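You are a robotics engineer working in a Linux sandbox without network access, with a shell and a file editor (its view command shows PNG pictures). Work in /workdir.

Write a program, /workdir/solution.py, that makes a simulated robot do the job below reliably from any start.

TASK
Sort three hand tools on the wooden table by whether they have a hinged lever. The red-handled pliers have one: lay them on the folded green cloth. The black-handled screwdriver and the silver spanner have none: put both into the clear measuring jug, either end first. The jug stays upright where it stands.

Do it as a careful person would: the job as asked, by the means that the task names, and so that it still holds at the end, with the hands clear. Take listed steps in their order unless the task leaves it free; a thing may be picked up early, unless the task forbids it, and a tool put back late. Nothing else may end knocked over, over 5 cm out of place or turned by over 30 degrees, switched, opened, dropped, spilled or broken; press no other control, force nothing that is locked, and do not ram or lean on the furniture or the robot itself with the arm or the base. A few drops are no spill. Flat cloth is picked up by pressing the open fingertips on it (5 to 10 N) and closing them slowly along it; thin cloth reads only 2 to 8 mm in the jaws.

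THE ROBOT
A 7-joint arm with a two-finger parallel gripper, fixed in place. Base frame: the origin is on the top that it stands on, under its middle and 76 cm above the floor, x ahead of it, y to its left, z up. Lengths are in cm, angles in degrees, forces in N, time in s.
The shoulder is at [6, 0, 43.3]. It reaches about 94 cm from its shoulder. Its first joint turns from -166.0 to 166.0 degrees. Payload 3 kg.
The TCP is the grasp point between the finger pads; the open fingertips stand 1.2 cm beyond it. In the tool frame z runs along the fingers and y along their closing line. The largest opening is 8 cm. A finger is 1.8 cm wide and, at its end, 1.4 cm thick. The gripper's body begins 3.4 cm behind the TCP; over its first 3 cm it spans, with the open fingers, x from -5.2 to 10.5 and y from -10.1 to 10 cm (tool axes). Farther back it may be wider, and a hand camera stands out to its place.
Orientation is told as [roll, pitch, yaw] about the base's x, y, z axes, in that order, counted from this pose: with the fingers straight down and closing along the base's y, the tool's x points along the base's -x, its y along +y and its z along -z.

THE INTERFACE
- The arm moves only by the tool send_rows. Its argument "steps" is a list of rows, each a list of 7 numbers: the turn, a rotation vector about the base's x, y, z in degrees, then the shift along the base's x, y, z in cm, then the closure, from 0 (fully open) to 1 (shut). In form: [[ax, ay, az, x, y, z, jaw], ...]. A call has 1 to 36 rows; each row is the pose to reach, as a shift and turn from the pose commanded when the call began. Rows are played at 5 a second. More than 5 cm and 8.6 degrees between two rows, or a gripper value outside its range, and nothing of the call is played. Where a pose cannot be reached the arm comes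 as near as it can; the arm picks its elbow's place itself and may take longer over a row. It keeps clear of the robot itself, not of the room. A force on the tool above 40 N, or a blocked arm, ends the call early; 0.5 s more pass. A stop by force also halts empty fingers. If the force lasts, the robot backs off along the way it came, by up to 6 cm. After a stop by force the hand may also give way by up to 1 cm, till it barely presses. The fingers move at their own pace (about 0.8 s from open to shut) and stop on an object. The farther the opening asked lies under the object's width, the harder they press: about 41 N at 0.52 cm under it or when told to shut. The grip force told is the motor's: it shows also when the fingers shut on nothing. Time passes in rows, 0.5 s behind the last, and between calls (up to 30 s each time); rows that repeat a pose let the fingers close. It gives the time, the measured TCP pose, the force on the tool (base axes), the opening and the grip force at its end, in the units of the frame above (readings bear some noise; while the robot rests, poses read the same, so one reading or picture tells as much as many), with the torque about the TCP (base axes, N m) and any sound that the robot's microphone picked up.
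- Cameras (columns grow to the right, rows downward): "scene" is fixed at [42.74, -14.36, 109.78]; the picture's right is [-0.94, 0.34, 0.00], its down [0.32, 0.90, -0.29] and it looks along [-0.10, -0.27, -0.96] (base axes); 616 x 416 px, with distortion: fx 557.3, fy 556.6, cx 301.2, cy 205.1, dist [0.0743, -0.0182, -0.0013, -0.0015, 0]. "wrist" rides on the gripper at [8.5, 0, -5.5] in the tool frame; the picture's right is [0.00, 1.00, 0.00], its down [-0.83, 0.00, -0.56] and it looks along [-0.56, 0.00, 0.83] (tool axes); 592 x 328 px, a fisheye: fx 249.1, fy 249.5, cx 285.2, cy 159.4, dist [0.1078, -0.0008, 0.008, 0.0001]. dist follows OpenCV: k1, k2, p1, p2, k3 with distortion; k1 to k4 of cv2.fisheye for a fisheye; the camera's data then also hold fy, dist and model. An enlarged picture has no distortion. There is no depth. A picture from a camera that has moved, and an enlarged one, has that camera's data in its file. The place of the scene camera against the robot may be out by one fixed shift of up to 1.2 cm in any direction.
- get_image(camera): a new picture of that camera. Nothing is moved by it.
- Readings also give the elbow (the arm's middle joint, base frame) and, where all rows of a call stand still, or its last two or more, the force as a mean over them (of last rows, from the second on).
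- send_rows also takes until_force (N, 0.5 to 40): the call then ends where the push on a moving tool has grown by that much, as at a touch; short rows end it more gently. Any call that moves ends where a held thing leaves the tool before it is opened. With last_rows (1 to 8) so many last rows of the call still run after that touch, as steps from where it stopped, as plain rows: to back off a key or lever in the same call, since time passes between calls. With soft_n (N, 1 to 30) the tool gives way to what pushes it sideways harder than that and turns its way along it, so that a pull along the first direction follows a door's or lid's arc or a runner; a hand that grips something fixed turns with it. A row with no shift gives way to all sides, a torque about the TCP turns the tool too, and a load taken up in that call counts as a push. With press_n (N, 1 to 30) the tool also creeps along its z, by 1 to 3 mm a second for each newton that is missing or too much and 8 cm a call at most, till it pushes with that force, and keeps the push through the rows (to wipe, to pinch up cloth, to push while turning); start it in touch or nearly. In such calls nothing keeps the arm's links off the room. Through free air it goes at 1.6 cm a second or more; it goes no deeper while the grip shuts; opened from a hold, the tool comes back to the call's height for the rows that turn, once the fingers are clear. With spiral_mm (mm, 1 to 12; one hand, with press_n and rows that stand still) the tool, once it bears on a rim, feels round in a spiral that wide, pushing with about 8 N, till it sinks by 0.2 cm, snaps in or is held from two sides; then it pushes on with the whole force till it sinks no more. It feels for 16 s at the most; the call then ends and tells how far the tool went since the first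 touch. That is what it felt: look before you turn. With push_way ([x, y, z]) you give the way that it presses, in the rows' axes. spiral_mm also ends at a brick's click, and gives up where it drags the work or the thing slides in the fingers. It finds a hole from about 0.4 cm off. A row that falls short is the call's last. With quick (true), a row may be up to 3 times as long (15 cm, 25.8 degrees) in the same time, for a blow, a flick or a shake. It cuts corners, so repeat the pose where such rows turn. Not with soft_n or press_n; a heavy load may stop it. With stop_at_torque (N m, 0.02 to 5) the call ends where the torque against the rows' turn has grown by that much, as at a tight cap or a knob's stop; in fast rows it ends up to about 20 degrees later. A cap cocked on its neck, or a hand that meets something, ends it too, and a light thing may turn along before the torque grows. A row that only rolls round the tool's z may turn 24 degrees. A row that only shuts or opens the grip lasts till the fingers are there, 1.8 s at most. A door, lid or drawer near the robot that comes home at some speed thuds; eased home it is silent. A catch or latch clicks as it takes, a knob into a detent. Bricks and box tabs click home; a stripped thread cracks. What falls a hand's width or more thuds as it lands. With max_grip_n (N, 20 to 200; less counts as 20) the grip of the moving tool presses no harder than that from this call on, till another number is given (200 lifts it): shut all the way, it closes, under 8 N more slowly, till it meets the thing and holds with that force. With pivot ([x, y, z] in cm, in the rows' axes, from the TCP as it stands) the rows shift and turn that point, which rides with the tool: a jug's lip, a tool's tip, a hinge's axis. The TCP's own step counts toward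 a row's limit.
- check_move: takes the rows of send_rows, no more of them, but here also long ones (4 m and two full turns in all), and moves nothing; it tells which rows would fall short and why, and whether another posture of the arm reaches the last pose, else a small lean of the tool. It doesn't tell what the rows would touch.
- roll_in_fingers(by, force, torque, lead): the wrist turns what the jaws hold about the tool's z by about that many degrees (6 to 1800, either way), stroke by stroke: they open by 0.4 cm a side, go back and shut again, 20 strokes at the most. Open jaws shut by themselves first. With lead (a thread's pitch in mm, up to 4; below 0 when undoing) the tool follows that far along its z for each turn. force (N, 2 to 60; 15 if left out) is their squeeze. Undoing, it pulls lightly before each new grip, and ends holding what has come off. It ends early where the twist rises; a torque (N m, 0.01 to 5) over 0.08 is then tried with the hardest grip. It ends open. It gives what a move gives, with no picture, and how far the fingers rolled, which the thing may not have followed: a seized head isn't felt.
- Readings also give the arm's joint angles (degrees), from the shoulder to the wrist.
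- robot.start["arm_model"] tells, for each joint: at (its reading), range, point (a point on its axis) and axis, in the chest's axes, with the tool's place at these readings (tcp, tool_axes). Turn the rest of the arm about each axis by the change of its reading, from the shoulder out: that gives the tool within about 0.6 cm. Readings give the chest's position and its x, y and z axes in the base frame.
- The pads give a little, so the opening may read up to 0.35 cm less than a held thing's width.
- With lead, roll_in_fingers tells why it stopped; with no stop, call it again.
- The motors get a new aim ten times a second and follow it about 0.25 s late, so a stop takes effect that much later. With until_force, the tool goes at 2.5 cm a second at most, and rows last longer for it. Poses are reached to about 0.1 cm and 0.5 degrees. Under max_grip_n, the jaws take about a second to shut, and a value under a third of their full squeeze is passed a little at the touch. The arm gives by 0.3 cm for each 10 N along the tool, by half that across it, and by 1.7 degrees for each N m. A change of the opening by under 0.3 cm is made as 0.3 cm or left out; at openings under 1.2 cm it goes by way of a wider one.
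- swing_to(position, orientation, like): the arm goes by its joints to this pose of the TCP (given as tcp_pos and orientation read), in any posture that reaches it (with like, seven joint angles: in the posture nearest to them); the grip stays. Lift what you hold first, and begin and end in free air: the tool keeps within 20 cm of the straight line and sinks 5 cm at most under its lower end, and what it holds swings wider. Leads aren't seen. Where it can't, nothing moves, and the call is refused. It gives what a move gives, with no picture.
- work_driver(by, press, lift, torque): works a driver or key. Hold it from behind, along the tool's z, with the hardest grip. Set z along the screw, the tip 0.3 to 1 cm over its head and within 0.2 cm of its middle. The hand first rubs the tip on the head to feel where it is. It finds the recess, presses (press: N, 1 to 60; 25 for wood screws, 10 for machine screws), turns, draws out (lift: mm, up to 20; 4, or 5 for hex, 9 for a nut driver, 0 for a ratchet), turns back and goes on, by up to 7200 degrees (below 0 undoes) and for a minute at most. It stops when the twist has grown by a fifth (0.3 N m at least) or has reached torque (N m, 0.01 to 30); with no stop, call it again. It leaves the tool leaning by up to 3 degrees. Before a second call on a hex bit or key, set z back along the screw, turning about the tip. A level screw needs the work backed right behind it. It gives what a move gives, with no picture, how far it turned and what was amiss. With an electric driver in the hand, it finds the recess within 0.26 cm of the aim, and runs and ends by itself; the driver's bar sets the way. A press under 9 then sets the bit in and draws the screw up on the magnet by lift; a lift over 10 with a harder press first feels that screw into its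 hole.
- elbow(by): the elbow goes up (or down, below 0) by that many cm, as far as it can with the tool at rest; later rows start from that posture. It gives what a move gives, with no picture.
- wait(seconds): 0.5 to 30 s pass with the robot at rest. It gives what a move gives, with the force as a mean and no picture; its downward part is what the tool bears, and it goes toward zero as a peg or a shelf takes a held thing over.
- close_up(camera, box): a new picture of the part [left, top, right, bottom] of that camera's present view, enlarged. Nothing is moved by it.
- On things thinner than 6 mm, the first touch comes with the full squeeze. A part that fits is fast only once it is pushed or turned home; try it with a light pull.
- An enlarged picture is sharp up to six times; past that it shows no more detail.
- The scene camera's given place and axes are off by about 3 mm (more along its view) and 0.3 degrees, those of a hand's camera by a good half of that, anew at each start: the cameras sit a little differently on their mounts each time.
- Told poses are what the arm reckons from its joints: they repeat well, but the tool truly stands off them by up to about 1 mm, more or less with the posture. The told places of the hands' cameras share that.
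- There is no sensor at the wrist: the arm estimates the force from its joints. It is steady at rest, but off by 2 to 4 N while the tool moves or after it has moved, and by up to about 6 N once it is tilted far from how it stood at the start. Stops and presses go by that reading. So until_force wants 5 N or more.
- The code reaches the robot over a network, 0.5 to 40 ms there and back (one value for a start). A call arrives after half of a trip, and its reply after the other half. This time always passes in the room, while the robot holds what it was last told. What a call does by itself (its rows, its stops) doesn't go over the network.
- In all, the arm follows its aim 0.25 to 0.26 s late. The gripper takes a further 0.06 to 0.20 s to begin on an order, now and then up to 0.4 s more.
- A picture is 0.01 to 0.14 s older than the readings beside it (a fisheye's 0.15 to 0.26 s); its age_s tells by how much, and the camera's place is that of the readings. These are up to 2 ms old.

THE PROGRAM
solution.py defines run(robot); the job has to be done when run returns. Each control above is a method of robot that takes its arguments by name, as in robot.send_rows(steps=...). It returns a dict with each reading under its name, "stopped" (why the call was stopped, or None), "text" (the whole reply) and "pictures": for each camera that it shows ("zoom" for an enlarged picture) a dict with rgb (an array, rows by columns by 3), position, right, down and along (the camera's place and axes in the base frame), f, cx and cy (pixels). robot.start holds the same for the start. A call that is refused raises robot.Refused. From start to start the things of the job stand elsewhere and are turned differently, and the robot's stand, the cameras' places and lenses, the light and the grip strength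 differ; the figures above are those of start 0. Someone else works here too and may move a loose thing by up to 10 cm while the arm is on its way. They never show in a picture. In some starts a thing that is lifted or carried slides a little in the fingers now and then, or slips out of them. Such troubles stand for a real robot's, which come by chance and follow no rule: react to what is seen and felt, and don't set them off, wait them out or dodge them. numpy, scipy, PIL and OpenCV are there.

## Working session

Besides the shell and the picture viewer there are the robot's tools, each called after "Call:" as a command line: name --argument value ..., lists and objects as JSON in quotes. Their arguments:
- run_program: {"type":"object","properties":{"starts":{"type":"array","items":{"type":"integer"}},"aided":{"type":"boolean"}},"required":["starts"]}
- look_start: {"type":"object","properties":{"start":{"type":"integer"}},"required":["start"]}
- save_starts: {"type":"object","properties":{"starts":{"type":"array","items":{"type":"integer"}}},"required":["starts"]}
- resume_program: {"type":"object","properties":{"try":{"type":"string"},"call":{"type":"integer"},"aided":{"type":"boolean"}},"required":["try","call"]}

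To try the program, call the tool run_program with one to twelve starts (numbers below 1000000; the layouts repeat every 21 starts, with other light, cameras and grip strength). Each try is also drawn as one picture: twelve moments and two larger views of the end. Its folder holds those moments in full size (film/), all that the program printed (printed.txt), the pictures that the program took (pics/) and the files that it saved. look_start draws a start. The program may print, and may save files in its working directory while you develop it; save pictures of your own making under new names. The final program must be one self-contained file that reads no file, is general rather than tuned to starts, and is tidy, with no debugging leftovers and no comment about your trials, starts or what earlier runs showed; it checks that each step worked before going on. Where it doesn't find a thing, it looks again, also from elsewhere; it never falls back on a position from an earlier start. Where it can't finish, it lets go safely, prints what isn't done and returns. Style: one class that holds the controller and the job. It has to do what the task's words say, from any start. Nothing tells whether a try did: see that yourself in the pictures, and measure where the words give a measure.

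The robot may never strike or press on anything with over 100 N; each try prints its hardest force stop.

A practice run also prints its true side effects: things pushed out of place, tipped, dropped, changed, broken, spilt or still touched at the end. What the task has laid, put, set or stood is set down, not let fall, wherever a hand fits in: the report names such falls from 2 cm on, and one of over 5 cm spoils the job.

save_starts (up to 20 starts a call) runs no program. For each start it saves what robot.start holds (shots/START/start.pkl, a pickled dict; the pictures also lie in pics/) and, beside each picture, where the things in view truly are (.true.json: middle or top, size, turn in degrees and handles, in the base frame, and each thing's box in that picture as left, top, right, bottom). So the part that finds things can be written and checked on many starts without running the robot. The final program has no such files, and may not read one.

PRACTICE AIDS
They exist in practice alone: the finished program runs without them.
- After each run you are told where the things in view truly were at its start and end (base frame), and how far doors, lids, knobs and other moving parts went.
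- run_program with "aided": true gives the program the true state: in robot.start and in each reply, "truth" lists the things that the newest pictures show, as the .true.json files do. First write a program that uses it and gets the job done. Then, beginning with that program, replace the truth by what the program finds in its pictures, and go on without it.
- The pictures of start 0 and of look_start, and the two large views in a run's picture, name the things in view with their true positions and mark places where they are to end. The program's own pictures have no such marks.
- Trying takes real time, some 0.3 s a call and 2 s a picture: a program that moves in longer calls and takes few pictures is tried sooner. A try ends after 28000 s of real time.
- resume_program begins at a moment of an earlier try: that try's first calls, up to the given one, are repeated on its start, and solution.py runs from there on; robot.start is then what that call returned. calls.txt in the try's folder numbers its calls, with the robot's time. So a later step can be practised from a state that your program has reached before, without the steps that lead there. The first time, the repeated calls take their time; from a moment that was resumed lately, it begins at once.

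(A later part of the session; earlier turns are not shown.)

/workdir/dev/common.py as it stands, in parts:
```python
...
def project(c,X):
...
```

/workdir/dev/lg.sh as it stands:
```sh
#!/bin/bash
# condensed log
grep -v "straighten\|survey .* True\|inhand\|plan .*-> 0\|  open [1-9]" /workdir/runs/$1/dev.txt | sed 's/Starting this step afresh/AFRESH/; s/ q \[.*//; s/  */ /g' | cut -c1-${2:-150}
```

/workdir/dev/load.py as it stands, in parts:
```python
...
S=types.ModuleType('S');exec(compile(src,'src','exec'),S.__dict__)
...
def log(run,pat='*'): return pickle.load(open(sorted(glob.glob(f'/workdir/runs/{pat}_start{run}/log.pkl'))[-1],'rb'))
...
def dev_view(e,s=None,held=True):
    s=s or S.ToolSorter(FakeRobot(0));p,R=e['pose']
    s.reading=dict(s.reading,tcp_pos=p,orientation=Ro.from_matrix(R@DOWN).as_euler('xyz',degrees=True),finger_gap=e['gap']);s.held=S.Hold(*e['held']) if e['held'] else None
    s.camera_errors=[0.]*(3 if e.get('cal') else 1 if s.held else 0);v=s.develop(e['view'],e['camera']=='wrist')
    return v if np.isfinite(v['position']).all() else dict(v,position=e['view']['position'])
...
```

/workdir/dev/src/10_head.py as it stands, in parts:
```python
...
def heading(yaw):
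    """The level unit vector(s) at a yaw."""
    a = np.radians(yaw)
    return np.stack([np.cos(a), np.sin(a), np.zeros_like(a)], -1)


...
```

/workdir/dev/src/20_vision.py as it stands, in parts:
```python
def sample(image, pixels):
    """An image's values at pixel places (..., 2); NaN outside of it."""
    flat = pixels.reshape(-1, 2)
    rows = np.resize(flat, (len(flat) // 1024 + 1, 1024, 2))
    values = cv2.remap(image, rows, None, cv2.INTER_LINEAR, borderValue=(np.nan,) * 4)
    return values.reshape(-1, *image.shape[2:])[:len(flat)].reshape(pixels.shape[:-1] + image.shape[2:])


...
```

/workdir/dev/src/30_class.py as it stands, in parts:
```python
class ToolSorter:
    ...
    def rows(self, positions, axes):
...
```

```bash
cd /workdir/dev; cat src/50_job.py
```

```text
    # ------------------------------------------------------------------ finding the things

    def prepared(self, view, name, pose=None):
        """A picture made ready for finding a thing: blank where it shows another in the hand.

        For a tool the cloth shows as table, and gives the level if the pose is on it.
        """
        tone, level = view["tone"].copy(), 0.0
        if name in TOOLS and "cloth" in self.things:
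            cloth = silhouette(view, [placed(1.1 * tool_points("cloth"), *frame_of(self.things["cloth"]))])
            tone[cloth & (tone @ GREEN > 0.5)] = 0.0
            level = 0.0 if pose is None else self.resting_frame(name, pose)[0][2]
        if self.held and self.held.name != name:
            parts = [placed(part, self.held.position, self.held.axes) for part in tool_parts(self.held.name)]
            tone[silhouette(view, [placed(part, *self.measured_pose()) for part in parts])] = np.nan
        return dict(view, tone=tone, position=view["position"] - level * UP)

    def spot(self, name, view, centre, reach, least=0.0):
        """Look for a thing round a centre in a picture, and note its pose if it shows well."""
        found = candidates(self.prepared(view, name), name, centre, reach)
        if not found or found[0][0] < max(SURE[name], least):
            return False
        self.note(name, sharpen(self.prepared(view, name, found[0][1]), name, found[0][1]))
        return True

    def confirm(self, name, view):
        """Whether a near picture shows a thing, at least in part, where it was; its pose is made exact."""
        before = np.append(self.things[name], self.spread * (name == "pliers"))
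        near = self.prepared(view, name, before)
        score = polish(near, name, before, 0.5, partly=True)[1]
        if not self.spot(name, view, before, 14, least=score + 0.1):
            if score < SURE_NEAR[name]:
                self.surveyed.discard(name)
                return False
            self.note(name, sharpen(near, name, before))
        return is_near(self.things[name], before, 1.5, np.inf if name == "jug" else 8)

    def note(self, name, pose):
        if name == "jug" and not is_near(pose, self.things.get(name), 2.0):
            self.handle_yaw = None
        if name == "pliers":
            self.spread = abs(pose[3])
        self.things[name] = pose[:3]

    def moved_things(self, names):
        """Those of these things that the scene camera newly shows away from their places."""
        view = self.picture("scene")
        view["tone"][silhouette(view, self.arm_parts())] = np.nan
        moved = set()
        for name in self.things.keys() & names:
            pose = self.things[name]
            found = candidates(self.prepared(view, name), name, pose, 14)
            there = [score for score, other in found if is_near(other, pose, 2.5)]
            if found and found[0][0] > max([SURE[name]] + there) + 0.05:
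                # What has raised an alarm once and is still there has been looked into.
                if not any(is_near(found[0][1], other, 1.5) for other in self.alarms):
                    self.alarms.append(found[0][1])
                    moved.add(name)
        return moved

    def park(self, side):
        """Raise the hand and bring it near the stand, turned aside from the scene camera's view."""
        yaws = np.arange(-180, 180, 30)
        position = self.shoulder + 42 * heading(bearing(self.middle - self.shoulder) + side) + 12 * UP
        return self.travel_to_best(np.tile(position, (len(yaws), 1)), aim(yaws, 0.0), np.zeros(len(yaws)))

    def leads(self, name):
        """Places to look for a thing: where it was, what the scene camera suggests, then all over."""
        if name in self.things:
            yield self.things[name]
        for side in (None, -45, 45):
            if side is None or self.park(side):
                view = self.prepared(self.picture("scene"), name)
                for score, pose in candidates(view, name, self.middle, SEARCH_REACH)[:2]:
                    if score > SURE[name] - 0.1:
                        yield pose
        for place in self.middle + 27 * heading(np.arange(0, 360, 60)):
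            if np.linalg.norm((place - self.shoulder)[:2]) > 25:
                yield place

    def find(self, name):
        """Bring the wrist camera over a thing; gives the picture that shows it, or None."""
        tried = []
        for place in self.leads(name):
            if any(is_near(place, other, 6) for other in tried):
                continue
            tried.append(place)
            for _ in range(3):
                if not self.hover_over(frame_of(place)[0]):
                    break
                view = self.picture("wrist")
                known = name not in TOOLS and place is self.things.get(name)
                if not (self.spot(name, view, place, 14 if known else 26) or known and self.confirm(name, view)):
                    break
                if is_near(self.things[name], place, 7):
                    return view
                place = self.things[name]
        self.things.pop(name, None)
        return None

    def survey(self, name):
        """Find a thing and map what stands round it; True if it was found."""
        view = self.find(name)
        if view:
            for other, pose in self.things.items():
                if other != name and is_near(pose, self.things[name], 30):
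                    self.spot(other, view, pose, 18, least=SURE[other] + 0.12)
            views = self.stereo_pictures(view)
            self.map_clutter(views, self.things[name])
            if name == "jug":
                self.handle_yaw = handle_yaw(views, self.things[name])
        self.surveyed.add(name)
        return view is not None

    def in_place(self, name):
        """Look whether a tool is where it belongs."""
        view = self.find(GOALS[name])
        if view is None:
            return False
        if name == "pliers":
            return (self.spot(name, view, self.things["cloth"], 14)
                    and self.cloth_margin(placed(tool_points(name), *frame_of(self.things[name]))).min() > -2.5)
        if self.spot(name, view, self.things["jug"], 26, least=0.62):
            return False
        views = self.stereo_pictures(view)
        for tool in (*self.jug_contents, name):
            score, spine = leaning_tool(views, tool, self.things["jug"])
            if score > SURE_IN_JUG[tool]:
                self.jug_contents[tool] = spine
                self.things.pop(tool, None)
        return name in self.jug_contents

    # ------------------------------------------------------------------ handling the tools

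    def take(self, name, grasps):
        """Grip a tool in the first hold that the arm reaches, looking at it again on the way down."""
        self.opening = max(hold.opening for hold, _ in grasps[:8])
        index = self.reach([move for _, move in grasps])
        if index is None:
            self.missed_holds += {self.grip_key(hold) for hold, _ in grasps[:8]}
            raise RuntimeError(f"the arm did not reach the {name}")
        hold = grasps[index][0]
        self.opening = hold.opening
        if not self.confirm(name, self.picture("wrist")):
            self.missed_holds += [self.grip_key(hold)] * (name not in self.surveyed)
            raise RuntimeError(f"the {name} did not show where it was seen before")
        position, axes = self.hand_on(hold, self.things[name])
        self.follow(position + 4 * UP, axes, 2.5)
        if not self.follow(position, axes, 1.0, until_force=TOUCH):
            self.shift(0.1 * UP)
        # A finger may come down on the edge of the cloth.
        allowed = 0.6 + SIZES["cloth"][2] * (-5 < self.cloth_margin(position) < 5)
        if self.reading["tcp_pos"][2] < position[2] + allowed:
            gap = self.set_opening(0.0 if hold.push is None else hold.opening)
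            if abs(gap - hold.width) < 0.15 * hold.width + 0.25:
                self.held = hold._replace(width=gap)
                return
        self.set_opening(hold.opening)
        self.shift(LOOK_HEIGHT * UP, 2.0)
        self.missed_holds.append(self.grip_key(hold))
        self.surveyed.discard(name)
        raise RuntimeError(f"the fingers did not get the {name}")

    def check_hold(self, view):
        """See how a tool with a handle sits in the fingers, and note it if it has slid or pivoted."""
        hold, (position, hand) = self.held, self.measured_pose()
        slides, sags, pivots = combinations(np.arange(-3, 3.1, 0.5), [-1, -0.5, 0, 0.5], np.arange(-60, 61, 4))
        turned = turn([0, 1, 0], pivots)
        offsets = hold.position + slides[:, None] * hold.axes[:, 0] + sags[:, None] * hold.axes[:, 2]
        offsets, axes = (turned @ offsets[..., None])[..., 0], turned @ hold.axes
        scores = match(self.prepared(view, hold.name), hold.name, position + offsets @ hand.T, hand @ axes,
                       0.3, 0.5, partly=True)
        changes = np.abs(slides) / 3 + np.abs(sags) + np.abs(pivots) / 50
        best = np.argmax(scores - 0.15 * changes - 0.08 * (changes > 0))
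        if scores[best] > SURE[hold.name]:
            self.held = hold._replace(position=offsets[best], axes=axes[best])
        return scores[best], slides[best], sags[best], pivots[best]

    def let_go(self, way):
        """Open the fingers and leave along a way."""
        opening = self.held.opening
        self.release()
        self.set_opening(opening)
        self.follow(way, self.axes, 2.0)

    def back_out(self, move):
        """Leave again by what is left of a move's way."""
        self.follow(move.way[move.way[:, 2] > self.position[2] - 0.5], move.axes, 2.0)

    def lower(self, move):
        """From the outer end of a move, lower the held tool until it rests; gives how far short that is."""
        if not self.follow(np.vstack([move.way[-2::-1], move.position]), move.axes, 1.0, until_force=TOUCH):
            self.shift(0.2 * UP)
        return np.linalg.norm(self.measured_pose()[0] - move.position)

    def carry(self, moves):
        """Carry the held tool to the outer end of the first of these moves that the arm can make."""
        index = self.reach(moves)
        self.require(index is not None, f"no way was found to set the {self.held.name} down")
        return moves[index]

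    def lay_on_table(self):
        move = self.carry(self.table_moves(self.held))
        self.lower(move)
        self.let_go(move.way)

    def still_there(self, goal):
        """Look whether the cloth or the jug is where it is expected, and how the tool sits in the hand.

        If it shows nowhere, the step ends for a new survey; after that the survey is trusted.
        """
        view = self.picture("wrist")
        if self.held.name != "spanner":
            self.check_hold(view)
        found = self.confirm(goal, view)
        if goal in self.surveyed:
            return found
        first_time = goal not in self.unclear
        self.unclear.add(goal)
        self.require(not first_time, f"the {goal} did not show where it was seen before")
        self.surveyed.add(goal)
        return True

    def line_up(self):
        """From close by, go to the outer end of a move that takes the held tool to its place."""
        moves = self.final_moves(self.held)
        yaw = yaw_and_swing(self.axes)[0]
        moves.sort(key=lambda move: move.cost + abs(wrap(yaw_and_swing(move.axes)[0] - yaw)) / 40)
        for move in moves[:12]:
            if self.glide(move.way[-1], move.axes, [*move.way[-2::-1], move.position]):
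                return move
        return self.carry(moves)

    def deliver(self):
        """Bring the held tool down on the cloth or into the jug, and let it go."""
        name, goal = self.held.name, GOALS[self.held.name]
        for attempt in range(5):
            if goal == "jug":
                self.face_jug()
            else:
                self.carry(self.cloth_moves(self.held))
            if not self.still_there(goal):
                continue
            move = self.line_up()
            if self.moved_things([goal]):
                continue
            if self.lower(move) < 2.3 and not self.moved_things([goal]):
                self.let_go(move.way)
                return
            self.back_out(move)
            if attempt:
                break
        self.surveyed.discard(goal)
        raise RuntimeError(f"the {name} could not be set down at the {goal}")

    def face_jug(self):
        """Carry the tool up to the jug, with the hand still so steep that the camera sees the jug."""
        moves = self.jug_moves(self.held)
        self.require(moves, f"no way was found to stand the {self.held.name} in the jug")
        yaw, above = yaw_and_swing(moves[0].axes)[0], moves[0].way[-1]
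        tilts, backs = combinations([0, 10, 20, 30], [0, 5, 10])
        positions = (above - 0.4 * tilts[:, None] * heading(yaw)
                     - backs[:, None] * heading(bearing(above - self.shoulder)))
        looks = self.best_moves(tilts / 30 + backs / 10, positions, aim(yaw, tilts), positions[:, None])
        self.carry([move for _, move in looks])

    def slide(self):
        """Slide the tool over the table and leave it there, however it may shift in the fingers."""
        moves = self.slide_moves(self.held)[:8]
        move = next((move for move in moves if self.playable(move.position[None], move.axes[None])), None)
        hold, self.held = self.held, None
        if move:
            self.follow(move.position, move.axes, 1.0, until_force=2 * TOUCH)
        self.held = hold
        self.let_go(self.position + LOOK_HEIGHT * UP)

    # ------------------------------------------------------------------ the job

    def advance(self, name, may_slide):
        """Bring a tool to its place if it can go there, else to a better spot; False if it can't be taken."""
        ways = [(FINAL_USE[name], self.final_moves, self.deliver), ("flat", self.table_moves, self.lay_on_table),
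                ("slide", self.slide_moves, self.slide)]
        for use, endings, finish in ways[2:] if may_slide else ways[:2]:
            grasps = self.plan(name, use, endings)
            if grasps:
                self.take(name, grasps)
                if not may_slide:
                    del self.things[name]
                    self.shift(5 * UP, 1.5)
                finish()
                return True
        return False

    def step(self):
        """Clear up after the last step and check it, then take the next; False if there is none."""
        if self.held:
            self.lay_on_table()
        for name in TOOLS:
            if name in self.handled:
                if is_near(self.things[name], self.things.get(GOALS[name]), 18) and self.in_place(name):
                    self.done.add(name)
                self.handled.remove(name)
        left = [name for name in TOOLS if name not in self.done]
        needed = list(dict.fromkeys([GOALS[name] for name in left[::-1]] + left[::-1]))
        if left:
            self.surveyed -= self.moved_things(needed)
        for name in needed:
            if name not in self.surveyed:
                self.survey(name)
        left = [name for name in left if {name, GOALS[name]} <= self.things.keys()]
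        return any(self.advance(name, may_slide) for may_slide in (False, True) for name in left)

    def withdraw(self):
        """Leave the hand empty and well above everything; a tool still held is set down where it is."""
        try:
            if self.held:
                self.shift(-UP * self.position[2], 1.0, until_force=TOUCH)
                self.let_go(self.position + LOOK_HEIGHT * UP)
            self.shift(UP * max(0.0, 30 - self.position[2]))
        except (RuntimeError, self.robot.Refused) as trouble:
            print(f"While withdrawing: {trouble}.")

    def run(self):
        self.shift(UP * max(0.0, 48 - self.position[2]))
        view = self.picture("scene")
        for name in SURE:
            found = candidates(view, name, self.middle, SEARCH_REACH)
            if found and found[0][0] > SURE[name]:
                self.note(name, found[0][1])
        fresh_looks = 1
        for _ in range(MAX_STEPS):
            try:
                if not self.step():
                    if len(self.done) == len(TOOLS) or not fresh_looks:
                        break
                    fresh_looks -= 1
                    self.surveyed.clear()
                    self.missed_holds.clear()
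            except (RuntimeError, self.robot.Refused) as trouble:
                print(f"Starting this step afresh: {trouble}.")
        self.withdraw()
        for name in TOOLS:
            if name not in self.done:
                print(f"Not done: the {name} could not be brought to the {GOALS[name]}.")
```

```bash
cd /workdir; dev/lg.sh 024_start10 140 | head -120; ls runs/024_start10
```

```text
 22 spot jug #2 True 0.81 [0.18 0.2 0. ]
 28 survey jug -> (True, np.int64(52), 54.0)
 41 spot cloth #5 True 0.7 [0.36 0.1 0.55]
 58 spot screwdriver #8 True 0.84 [0.17 0.23 0.43]
 73 spot spanner #11 True 0.63 [-0.15 0.1 -1.2 ]
 89 spot pliers #14 False 0.59 [-0.3 0.23 -0.55]
 99 park -> False
 111 spot pliers #17 False 0.57 [-0.3 0.23 -0.55]
 120 spot pliers #18 True 0.64 [-0.22 -0.04 -1.03]
 132 spot pliers #19 False 0.6 [-0.22 -0.04 -1.03]
 142 spot pliers #20 True 0.67 [-0.25 -0.04 0.15]
 152 spot pliers #21 False 0.61 [-0.25 -0.04 0.15]
 160 spot pliers #22 False 0.36 [-0.25 -0.04 0.15]
 168 spot pliers #23 False 0.6 [-0.25 -0.04 0.15]
 175 spot pliers #24 True 0.64 [ 0.14 0.27 -0.38]
 182 spot pliers #25 False 0.61 [ 0.14 0.27 -0.38]
 182 survey pliers -> False
 182 plan spanner flat -> (4, 0.0)
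 192 confirm spanner #26 True 0.54 0.54 [0.04 0.09 0.2 ]
 199 open 0.0 gap 0.0 [47.2 61. 1.3] tilt 0
 204 PRINT AFRESH: the fingers did not get the spanner.
 204 TRUTH moved spanner [47.0, 61.3, 0.4] -68.0 -> [45.2, 55.2, 0.4] -66.0
 212 spot spanner #28 True 0.7 [-0.3 0.31 0.26]
 219 plan spanner flat -> (6, 1.1)
 229 confirm spanner #31 True 0.51 0.52 [-0.02 0.08 -1.34]
 236 open 0.0 gap 1.27 [45.4 55. 1.5] tilt 18
 250 lower -> 0.05
 250 release spanner [ 50. 35. -120.] z 1.5
 263 spot spanner #33 False 0.41 [-0.09 -0.05 -1. ]
 271 park -> False
 282 spot spanner #36 False 0.43 [-0.09 -0.05 -1. ]
 292 spot spanner #37 False 0.08 [-0.09 -0.05 -1. ]
 301 spot spanner #38 False 0.1 [-0.09 -0.05 -1. ]
 310 spot spanner #39 False 0.5 [-0.09 -0.05 -1. ]
 318 spot spanner #40 False 0.27 [-0.09 -0.05 -1. ]
 318 survey spanner -> False
 318 plan screwdriver flat -> (2, 0.4)
 328 confirm screwdriver #41 True 0.82 0.74 [-0.21 0.04 -0.12]
 336 open 0.0 gap 3.02 [23.6 73.9 1.3] tilt 0
 351 FOLLOW short stopped in row 9: the force on the tool changed by as much a [54.9 39.1 2.2] goal [55. 39. 1.3] F [0.9, 0.0, 0.8] ['lay_on
 353 lower -> 1.01
 353 release screwdriver [ 54.9 35.1 -90.1] z 2.4
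 366 spot screwdriver #43 False 0.29 [-0.08 -0.6 7.9 ]
 374 spot screwdriver #45 False 0.31 [-0.08 -0.6 7.9 ]
 382 park -> False
 394 spot screwdriver #47 False 0.37 [-0.08 -0.6 7.9 ]
 403 spot screwdriver #48 False 0.0 [-0.08 -0.6 7.9 ]
 412 spot screwdriver #49 False 0.18 [-0.08 -0.6 7.9 ]
 422 spot screwdriver #50 False 0.43 [-0.08 -0.6 7.9 ]
 429 spot screwdriver #51 False 0.38 [-0.08 -0.6 7.9 ]
 429 survey screwdriver -> False
 442 spot jug #53 True 0.82 [0.02 0.25 0. ]
 448 survey jug -> (True, np.int64(56), 54.0)
 462 spot cloth #56 True 0.73 [-0.22 -0.04 -1.64]
 478 spot screwdriver #60 False 0.29 
 485 park -> False
 497 spot screwdriver #62 False 0.36 
 506 spot screwdriver #63 False 0.08 
 515 spot screwdriver #64 False 0.17 
 525 spot screwdriver #65 False 0.42 
 532 spot screwdriver #66 False 0.38 
 532 survey screwdriver -> False
 541 spot spanner #68 False 0.39 
 553 spot spanner #69 False 0.18 
 565 park -> False
 576 spot spanner #71 False 0.44 
 586 spot spanner #72 False 0.08 
 596 spot spanner #73 False 0.14 
 605 spot spanner #74 False 0.54 
 613 spot spanner #75 False 0.26 
 613 survey spanner -> False
 622 spot pliers #77 False 0.56 
 631 park -> False
 643 spot pliers #79 False 0.47 
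 653 spot pliers #80 True 0.65 [-0.21 -0.1 -1.1 ]
 665 spot pliers #81 False 0.61 [-0.21 -0.1 -1.1 ]
 676 spot pliers #82 True 0.71 [-0.25 -0.05 -0.02]
 687 spot pliers #83 False 0.6 [-0.25 -0.05 -0.02]
 694 spot pliers #84 False 0.38 [-0.25 -0.05 -0.02]
 701 spot pliers #85 False 0.35 [-0.25 -0.05 -0.02]
 710 spot pliers #86 False 0.6 [-0.25 -0.05 -0.02]
 710 survey pliers -> False
 712 PRINT Not done: the pliers could not be brought to the cloth.
 712 PRINT Not done: the spanner could not be brought to the jug.
 712 PRINT Not done: the screwdriver could not be brought to the jug.
 712 end []
calls.txt
dev.txt
film
film.png
log.pkl
pics
printed.txt
solution.py
```

```bash
cd /workdir; cat dev/load.py dev/t_map.py dev/t_why.py dev/t_show.py dev/ed.py
```

```text
import glob,types,sys
from common import *
src=''.join(open(f).read() for f in sorted(glob.glob('/workdir/dev/src/*.py')))
S=types.ModuleType('S');exec(compile(src,'src','exec'),S.__dict__)
class FakeRobot:
    class Refused(Exception): pass
    def __init__(s,i): s.start=start(i%21 if i>=40 else i)
def true_pose(n,t):
    c=np.array(t['centre']);a=np.radians(t['yaw']);u=np.array([np.cos(a),np.sin(a)]);v=np.array([-u[1],u[0]])
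    return np.r_[c[:2]+{'jug':-1.4*u,'pliers':.8*v}.get(n,0),t['yaw']]
def dev_wrist(s,v,gap=8):
    A=np.c_[v['right'],v['down'],v['along']];B=np.c_[[0,1,0],[-.827,0,-.562],[-.562,0,.827]];R=Ro.from_matrix(A@B.T).as_matrix();p=v['position']-R@[8.5,0,-5.5]
    s.reading=dict(s.reading,tcp_pos=p,orientation=Ro.from_matrix(R@DOWN).as_euler('xyz',degrees=True),finger_gap=gap)
    return s.develop(v,True)
def log(run,pat='*'): return pickle.load(open(sorted(glob.glob(f'/workdir/runs/{pat}_start{run}/log.pkl'))[-1],'rb'))
def true_sorter(i):
    s=S.ToolSorter(FakeRobot(i));s.things={k:true_pose(k,t) for k,t in truth(i).items()};occ=np.zeros(S.GRID_SHAPE,bool)
    cells=np.moveaxis(np.indices(S.GRID_SHAPE),0,-1)+S.GRID_LOW;seen={}
    for j in (i%21,i%21+21):
      for c in('scene','wrist'):
        if j<40:
          for t in json.load(open(f'/workdir/shots/{j}/pics/000_{c}.true.json'))['things']:
            if t['name'] not in NAMES and 'size' in t and 'foot_top_z' in t and t['foot_top_z'][0]>-2: seen[t['name'],round(t['centre'][0]/5),round(t['centre'][1]/5)]=t
    for t in seen.values():
        o,R=S.frame_of([*t['centre'][:2],t.get('yaw',0)]);l=(cells[:,:,0]-o)@R
        m=(abs(l[...,0])<t['size'][0]/2)&(abs(l[...,1])<t['size'][1]/2);h=t['foot_top_z'][1]
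        if 'cleaner' in t['name']: h=15
        occ[m,:int(h+1)]=True
    s.handle_yaw=s.things["jug"][2];s.seen=seen
    s.clutter_distance=S.ndimage.distance_transform_edt(~occ).astype(np.float32)-.5
    v=s.develop(s.robot.start['pictures']['scene'],False);w=S.wooden(v['tone'])&(cv2.blur(np.nan_to_num(v['tone'][...,2]),(5,5))<.12)
    s.bare_table=S.sample(w.astype(np.float32),S.project(v,cells[:,:,0]))>.5
    return s
def devlog(r): return pickle.load(open(sorted(glob.glob(f'/workdir/runs/{r}*/log.pkl'))[-1],'rb'))
def dev_view(e,s=None,held=True):
    s=s or S.ToolSorter(FakeRobot(0));p,R=e['pose']
    s.reading=dict(s.reading,tcp_pos=p,orientation=Ro.from_matrix(R@DOWN).as_euler('xyz',degrees=True),finger_gap=e['gap']);s.held=S.Hold(*e['held']) if e['held'] else None
    s.camera_errors=[0.]*(3 if e.get('cal') else 1 if s.held else 0);v=s.develop(e['view'],e['camera']=='wrist')
    return v if np.isfinite(v['position']).all() else dict(v,position=e['view']['position'])
def draw(im,view,name,pos,axes,col):
    for look,h,c in S.OUTLINES[name]:
        for p in S.project(view,S.placed(S.outline(c,h,.3)[0],pos,axes)): cv2.circle(im,(int(round(p[0])),int(round(p[1]))),0,col,-1)
def replay(r,upto=None):
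    L=devlog(r)[:upto];s=S.ToolSorter(FakeRobot(int(r.split('start')[1])))
    for i,e in enumerate(L):
        if i>=2 and all('stereo_pictures' in x['stack'] and 'survey' in x['stack'] for x in L[i-1:i+1]):
            s.things=dict(e['things']);s.handle_yaw=e['handle'];vs=[dev_view(x,s) for x in L[i-2:i+1]]
            v=vs[0];c=v['position']+48*(S.turn([0,-1,0],0)@np.zeros(3));p,R=L[i-2]['pose'];c=v['position']+48*R@(S.turn([0,-1,0],26.)@S.UP)
            n=min(s.things,key=lambda n:np.linalg.norm(s.things[n][:2]-c[:2]));s.map_clutter(vs,s.things[n])
    e=L[-1];s.things=dict(e['things']);s.handle_yaw=e['handle'];s.position,s.axes=e['pose'];s.reading['joint angles']=e['q'];s.held=None
    return s,L
def hmap(s,c,reach=30,K=9):
    occ=s.seen_blocked&~s.seen_free;h=(occ*np.arange(1,49)).max(2);i,j=(np.round(c[:2])-S.GRID_LOW[:2]).astype(int)
    h=np.pad(h,reach)[i:i+2*reach,j:j+2*reach].T[::-1];im=cv2.applyColorMap(np.uint8(np.clip(h*12,0,255)),cv2.COLORMAP_JET)[...,::-1].copy();im[h==0]=255
    im=cv2.resize(im,None,fx=K,fy=K,interpolation=cv2.INTER_NEAREST)
    px=lambda p:(int((p[0]-round(c[0])+reach+.5)*K),int((round(c[1])-p[1]+reach-.5)*K))
    for n,q in s.things.items():
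        if n=='jug': cv2.circle(im,px(q),int(5.95*K),(0,0,0),1)
        else:
            for p in S.placed(S.tool_points(n),*S.frame_of(q)): cv2.circle(im,px(p),1,(0,0,0),-1)
    return im,px
from load import *
import warnings;warnings.simplefilter('ignore')
np.set_printoptions(suppress=True,precision=1,linewidth=200)
ims=[]
for a in sys.argv[1:]:
    r,n=a.split(':')[:2];s,L=replay(r,*map(int,a.split(':')[2:]));im,px=hmap(s,s.things[n],25,8);ims.append(im)
    e=[e for e in L if 'find' in e['stack'] and n in e['T'] and e['camera']=='wrist' and np.linalg.norm(e['view']['position'][:2]-s.things[n][:2])<22][-1]
    c=s.things[n];ims.append(rect(e['view'],[c[0],c[1],0],[1,0,0],[0,-1,0],(-25,25),(-25,25),8,False))
    for use,end in((S.FINAL_USE[n],s.final_moves),('flat',s.table_moves),('slide',s.slide_moves)):
        g=s.grasps(n,use);p=s.plan(n,use,end);print(r,n,use,len(g),len(p),p and (round(p[0][1].cost,1),S.ToolSorter.grip_key(p[0][0])[1:3],p[0][0].axes[2]))
tile(ims,4)
from load import *
import warnings;warnings.simplefilter('ignore')
np.set_printoptions(suppress=True,precision=1,linewidth=200)
r,n,use=sys.argv[1].split(':')[:3];s,L=replay(r,*map(int,sys.argv[1].split(':')[3:]));pose=s.things[n]
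for cost,h in (s.rakes(n) if use=='rake' else s.holds(n,use)):
    p,a=s.hand_on(h,pose);pts=S.placed(S.hand_points(h.opening),p+S.LOOK_HEIGHT*S.UP*np.array([[0],[.5],[1]]),a)
    room=s.clearance(pts,[n])-np.clip(.3+.1*pts[...,2],.3,1.2);k=np.unravel_index(room.argmin(),room.shape)
    q,c=s.postures(p[None],a[None]);ok=s.refine(q,p[None],a[None],0)[1]
    print(-h.position@h.axes,h.axes[2],'cam',h.axes[0],'room %.1f'%room.min(),S.hand_points(h.opening)[k[1]],'reach',ok[0],'arm %.1f'%s.arm_clearance(q)[0],q[0].round(),c)
from load import *
ims=[]
for a in sys.argv[1:]:
    r,ids=a.split(':');L=devlog(r)
    for k in map(int,ids.split(',')):
        e=L[k];im=e['view']['rgb'].copy();s=S.ToolSorter(FakeRobot(0));v=s.prepared(dev_view(e,s),'jug')
        m=np.isnan(v['tone'][...,0]).astype(np.uint8);cv2.drawContours(im,cv2.findContours(m,cv2.RETR_LIST,cv2.CHAIN_APPROX_NONE)[0],-1,(255,0,255),1)
        if e['held']:
            p,R=e['pose'];h=e['held'];draw(im,e['view'],h[0],p+R@h[1],R@h[2],(0,255,0))
        for n,q in e['things'].items():
            if n!='jug': draw(im,e['view'],n,*S.frame_of(q),(255,255,0))
            else:
                for r_,z in((5,0),(5.95,14.5)):
                    for p in S.project(e['view'],q*[1,1,0]+r_*S.heading(np.arange(0,360,6))+z*S.UP): cv2.circle(im,(int(p[0]),int(p[1])),0,(255,255,0),-1)
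        cv2.putText(im,f'{r} #{k}',(4,14),0,.5,(255,255,0));ims.append(im)
tile(ims,min(3,len(ims)))
def sub(f,a,b,n=1):
    s=open(f).read();assert s.count(a)>=1,(f,a);open(f,'w').write(s.replace(a,b) if n==0 else s.replace(a,b,n))
def between(f,a,b,new):
    s=open(f).read();i=s.index(a);j=s.index(b,i) if b else len(s);open(f,'w').write(s[:i]+new+s[j:])
H,V,D,C,P,J=['/workdir/dev/src/'+f for f in('10_head.py','20_vision.py','25_detect.py','30_class.py','40_plan.py','50_job.py')]
```

```bash
cd /workdir/dev; python t_show.py 024_start10:14,19,33,43,11,26
```

```text
(no output)
```

View /workdir/dev/v.png

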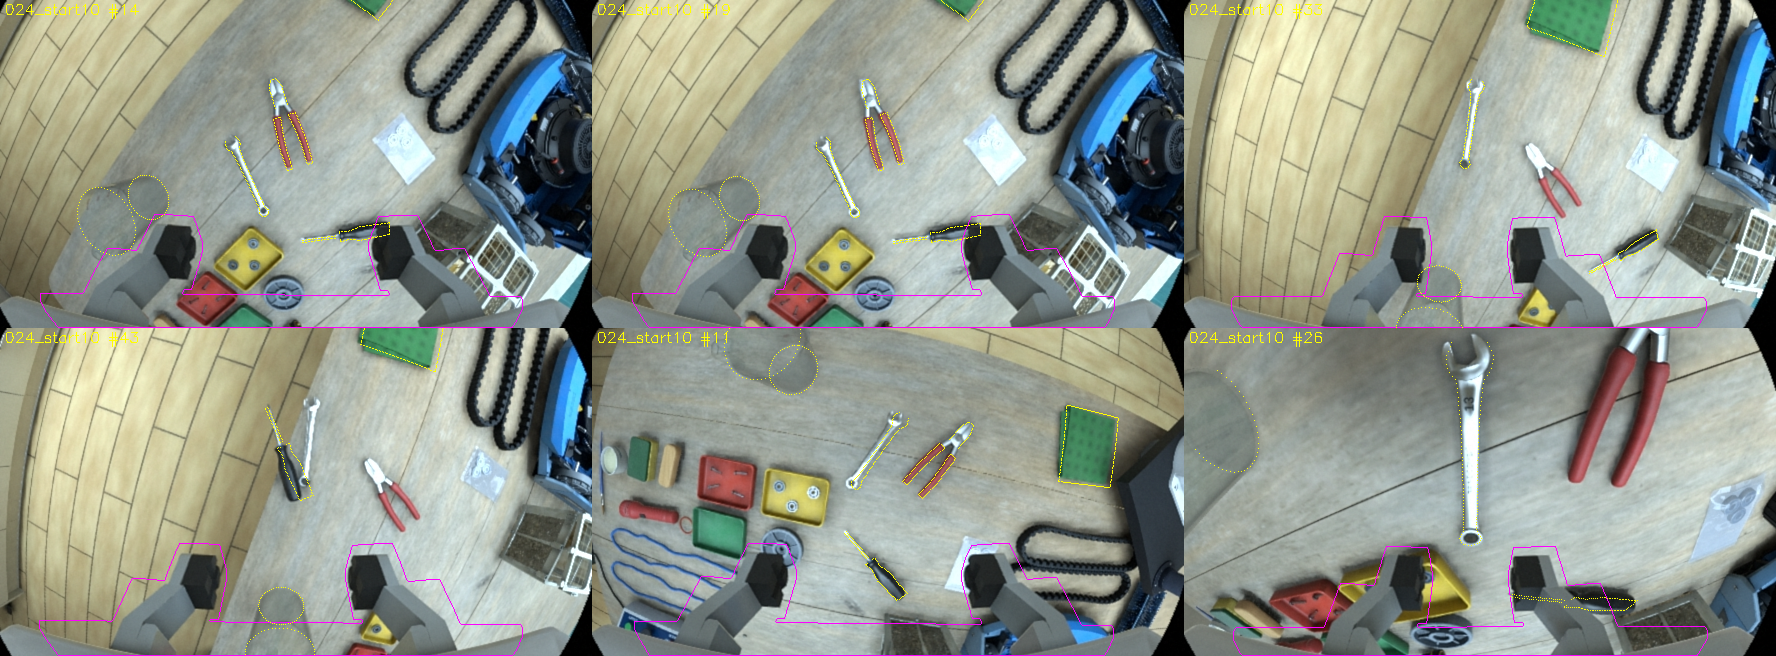

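```bash
cd /workdir/dev; cat common.py | head -50; cat > t_tone2.py <<'E'
from load import *
import warnings;warnings.simplefilter('ignore')
np.set_printoptions(suppress=True,precision=2,linewidth=200)
M=np.array([[0.3, 1, 0], [0.5, -1, 1], [0.2, 0, -1]], np.float32)
for f in sorted(glob.glob('/workdir/runs/02[134]*/log.pkl')):
    L=pickle.load(open(f,'rb'));rows={'wrist':[],'scene':[]}
    for e in L:
        v=dev_view(e);raw=v['colour']@M;est=np.nanmedian((raw-v['tone']).reshape(-1,3),0)
        pts=[np.r_[t['centre'][:2],0]+r*S.heading(np.arange(0,360,10)) for n,t in e['T'].items() if n in S.TOOLS and t['centre'][2]<1.6 for r in(4,6)]
        if not pts: continue
        x=S.sample(raw,S.project(v,np.vstack(pts)));x=x[np.isfinite(x[:,0])]
        if len(x)<50: continue
        rows[e['camera']].append(np.r_[np.median(x,0),np.median(x,0)-est])
    for c,r in rows.items():
        r=np.array(r)
        if c=='wrist': print(f.split('/')[-2],len(r),'true med',np.median(r[:,:3],0),'sd',r[:,:3].std(0),'worst est err',r[np.abs(r[:,3:]).argmax(0),[3,4,5]],end=' ')
        else: print('scene',np.median(r[:,:3],0))
E
python t_tone2.py
```

```text
import pickle, json, numpy as np, cv2
NAMES={'pliers':'pliers','folded cleaning cloth':'cloth','cross-head screwdriver':'screwdriver','measuring jug':'jug','spanner':'spanner'}
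def start(i): return pickle.load(open(f'/workdir/shots/{i}/start.pkl','rb'))
def truth(i):
    T={}
    for c in('scene','wrist'):
        for t in json.load(open(f'/workdir/shots/{i}/pics/000_{c}.true.json'))['things']:
            if t['name'] in NAMES: T.setdefault(NAMES[t['name']],t)
    return T
from scipy.spatial.transform import Rotation as Ro
DOWN=np.diag([-1.,1,-1])
def rot(o): return Ro.from_euler('xyz',o,degrees=True).as_matrix()@DOWN
def project(c,X):
    d=np.asarray(X,float)-c['position'];x=d@c['right'];y=d@c['down'];z=d@c['along']
    m=c.get('model');k=c.get('dist')
    if m=='fisheye':
        r=np.hypot(x,y)+1e-9;t=np.arctan2(r,z);t2=t*t;s=t*(1+t2*(k[0]+t2*(k[1]+t2*(k[2]+t2*k[3]))))/r;a,b=x*s,y*s
    else:
        a,b=x/z,y/z
        if k is not None:
            r2=a*a+b*b;g=1+r2*(k[0]+r2*(k[1]+r2*k[4]));a,b=a*g+2*k[2]*a*b+k[3]*(r2+2*a*a),b*g+k[2]*(r2+2*b*b)+2*k[3]*a*b
    return np.stack([c['cx']+c['f']*a,c['cy']+c.get('fy',c['f'])*b],-1)
def rect(c,o,eu,ev,ur,vr,ppc,grid=True):
    u=np.arange(ur[0],ur[1],1/ppc);v=np.arange(vr[0],vr[1],1/ppc)
    X=np.asarray(o)+u[None,:,None]*np.asarray(eu)+v[:,None,None]*np.asarray(ev)
    m=project(c,X).astype(np.float32);im=cv2.remap(c['rgb'],m[...,0],m[...,1],cv2.INTER_CUBIC)
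    if grid:
        g=im.copy()
        for a in range(int(np.ceil(ur[0])),int(ur[1])+1):
            x=int((a-ur[0])*ppc);cv2.line(g,(x,0),(x,9999),(0,255,255) if a%5==0 else (0,120,255),1)
            if a%2==0:cv2.putText(im,str(a),(x+1,10),0,.35,(255,255,0))
        for a in range(int(np.ceil(vr[0])),int(vr[1])+1):
            x=int((a-vr[0])*ppc);cv2.line(g,(0,x),(9999,x),(0,255,255) if a%5==0 else (0,120,255),1)
            if a%2==0:cv2.putText(im,str(a),(0,x-1),0,.35,(255,255,0))
        im=cv2.addWeighted(im,.72,g,.28,0)
    return im
def tile(ims,cols,path='/workdir/dev/v.png'):
    h=max(i.shape[0] for i in ims);w=max(i.shape[1] for i in ims);rows=-(-len(ims)//cols)
    m=np.zeros((h*rows,w*cols,3),np.uint8)
    for k,i in enumerate(ims):
        if i.ndim==2:i=np.dstack([i]*3)
        m[k//cols*h:k//cols*h+i.shape[0],k%cols*w:k%cols*w+i.shape[1]]=i
    cv2.imwrite(path,m[...,::-1])
def pic(e): return list(e['pictures'].values())[0]
021_start11 41 true med [5.01 0.02 0.08] sd [0.1  0.01 0.01] worst est err [-0.3  -0.03 -0.04] scene [5.11 0.07 0.11]
021_start13 29 true med [4.99 0.06 0.08] sd [0.12 0.01 0.01] worst est err [-0.34 -0.02 -0.02] scene [4.96 0.03 0.05]
021_start15 68 true med [4.86 0.07 0.12] sd [0.07 0.01 0.01] worst est err [-0.16 -0.03 -0.04] scene [5.01 0.05 0.09]
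021_start20 46 true med [4.78 0.13 0.17] sd [0.08 0.01 0.01] worst est err [ 0.22 -0.02 -0.03] scene [4.81 0.16 0.17]
023_start14 32 true med [5.16 0.11 0.13] sd [0.06 0.   0.  ] worst est err [-0.1  -0.02 -0.03] scene [5.06 0.12 0.13]
023_start16 28 true med [4.94 0.07 0.06] sd [0.08 0.01 0.01] worst est err [ 0.2  -0.03 -0.03] scene [4.83 0.06 0.06]
023_start23 25 true med [5.05 0.13 0.17] sd [0.1  0.01 0.01] worst est err [-0.22 -0.02 -0.03] scene [5.12 0.14 0.16]
023_start3 32 true med [5.07 0.08 0.18] sd [0.12 0.01 0.01] worst est err [ 0.3  -0.03 -0.04] scene [5.04 0.06 0.13]
023_start41 55 true med [4.7  0.12 0.13] sd [0.09 0.01 0.01] worst est err [-0.34 -0.02 -0.03] scene [4.74 0.1  0.12]
023_start7 25 true med [5.07 0.11 0.13] sd [0.07 0.   0.01] worst est err [-0.17 -0.02 -0.03] scene [5.16 0.15 0.15]
024_start10 68 true med [ 5.15 -0.05  0.03] sd [0.08 0.01 0.01] worst est err [-0.26 -0.08 -0.22] scene [4.99 0.05 0.1 ]
024_start25 18 true med [4.81 0.11 0.14] sd [0.06 0.01 0.01] worst est err [-0.11 -0.02 -0.02] scene [4.8  0.07 0.13]
024_start32 69 true med [4.98 0.08 0.14] sd [0.1  0.01 0.  ] worst est err [-0.19 -0.03 -0.04] scene [5.02 0.04 0.06]
024_start35 45 true med [5.1  0.07 0.12] sd [0.1  0.01 0.01] worst est err [-0.2  -0.03 -0.03] scene [4.94 0.05 0.1 ]
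024_start44 23 true med [5.05 0.08 0.14] sd [0.07 0.01 0.01] worst est err [-0.27 -0.03 -0.04] scene [5.01 0.03 0.12]
024_start62 42 true med [4.69 0.12 0.17] sd [0.16 0.01 0.01] worst est err [-0.48  0.05 -0.03] scene [4.7  0.06 0.13]
```

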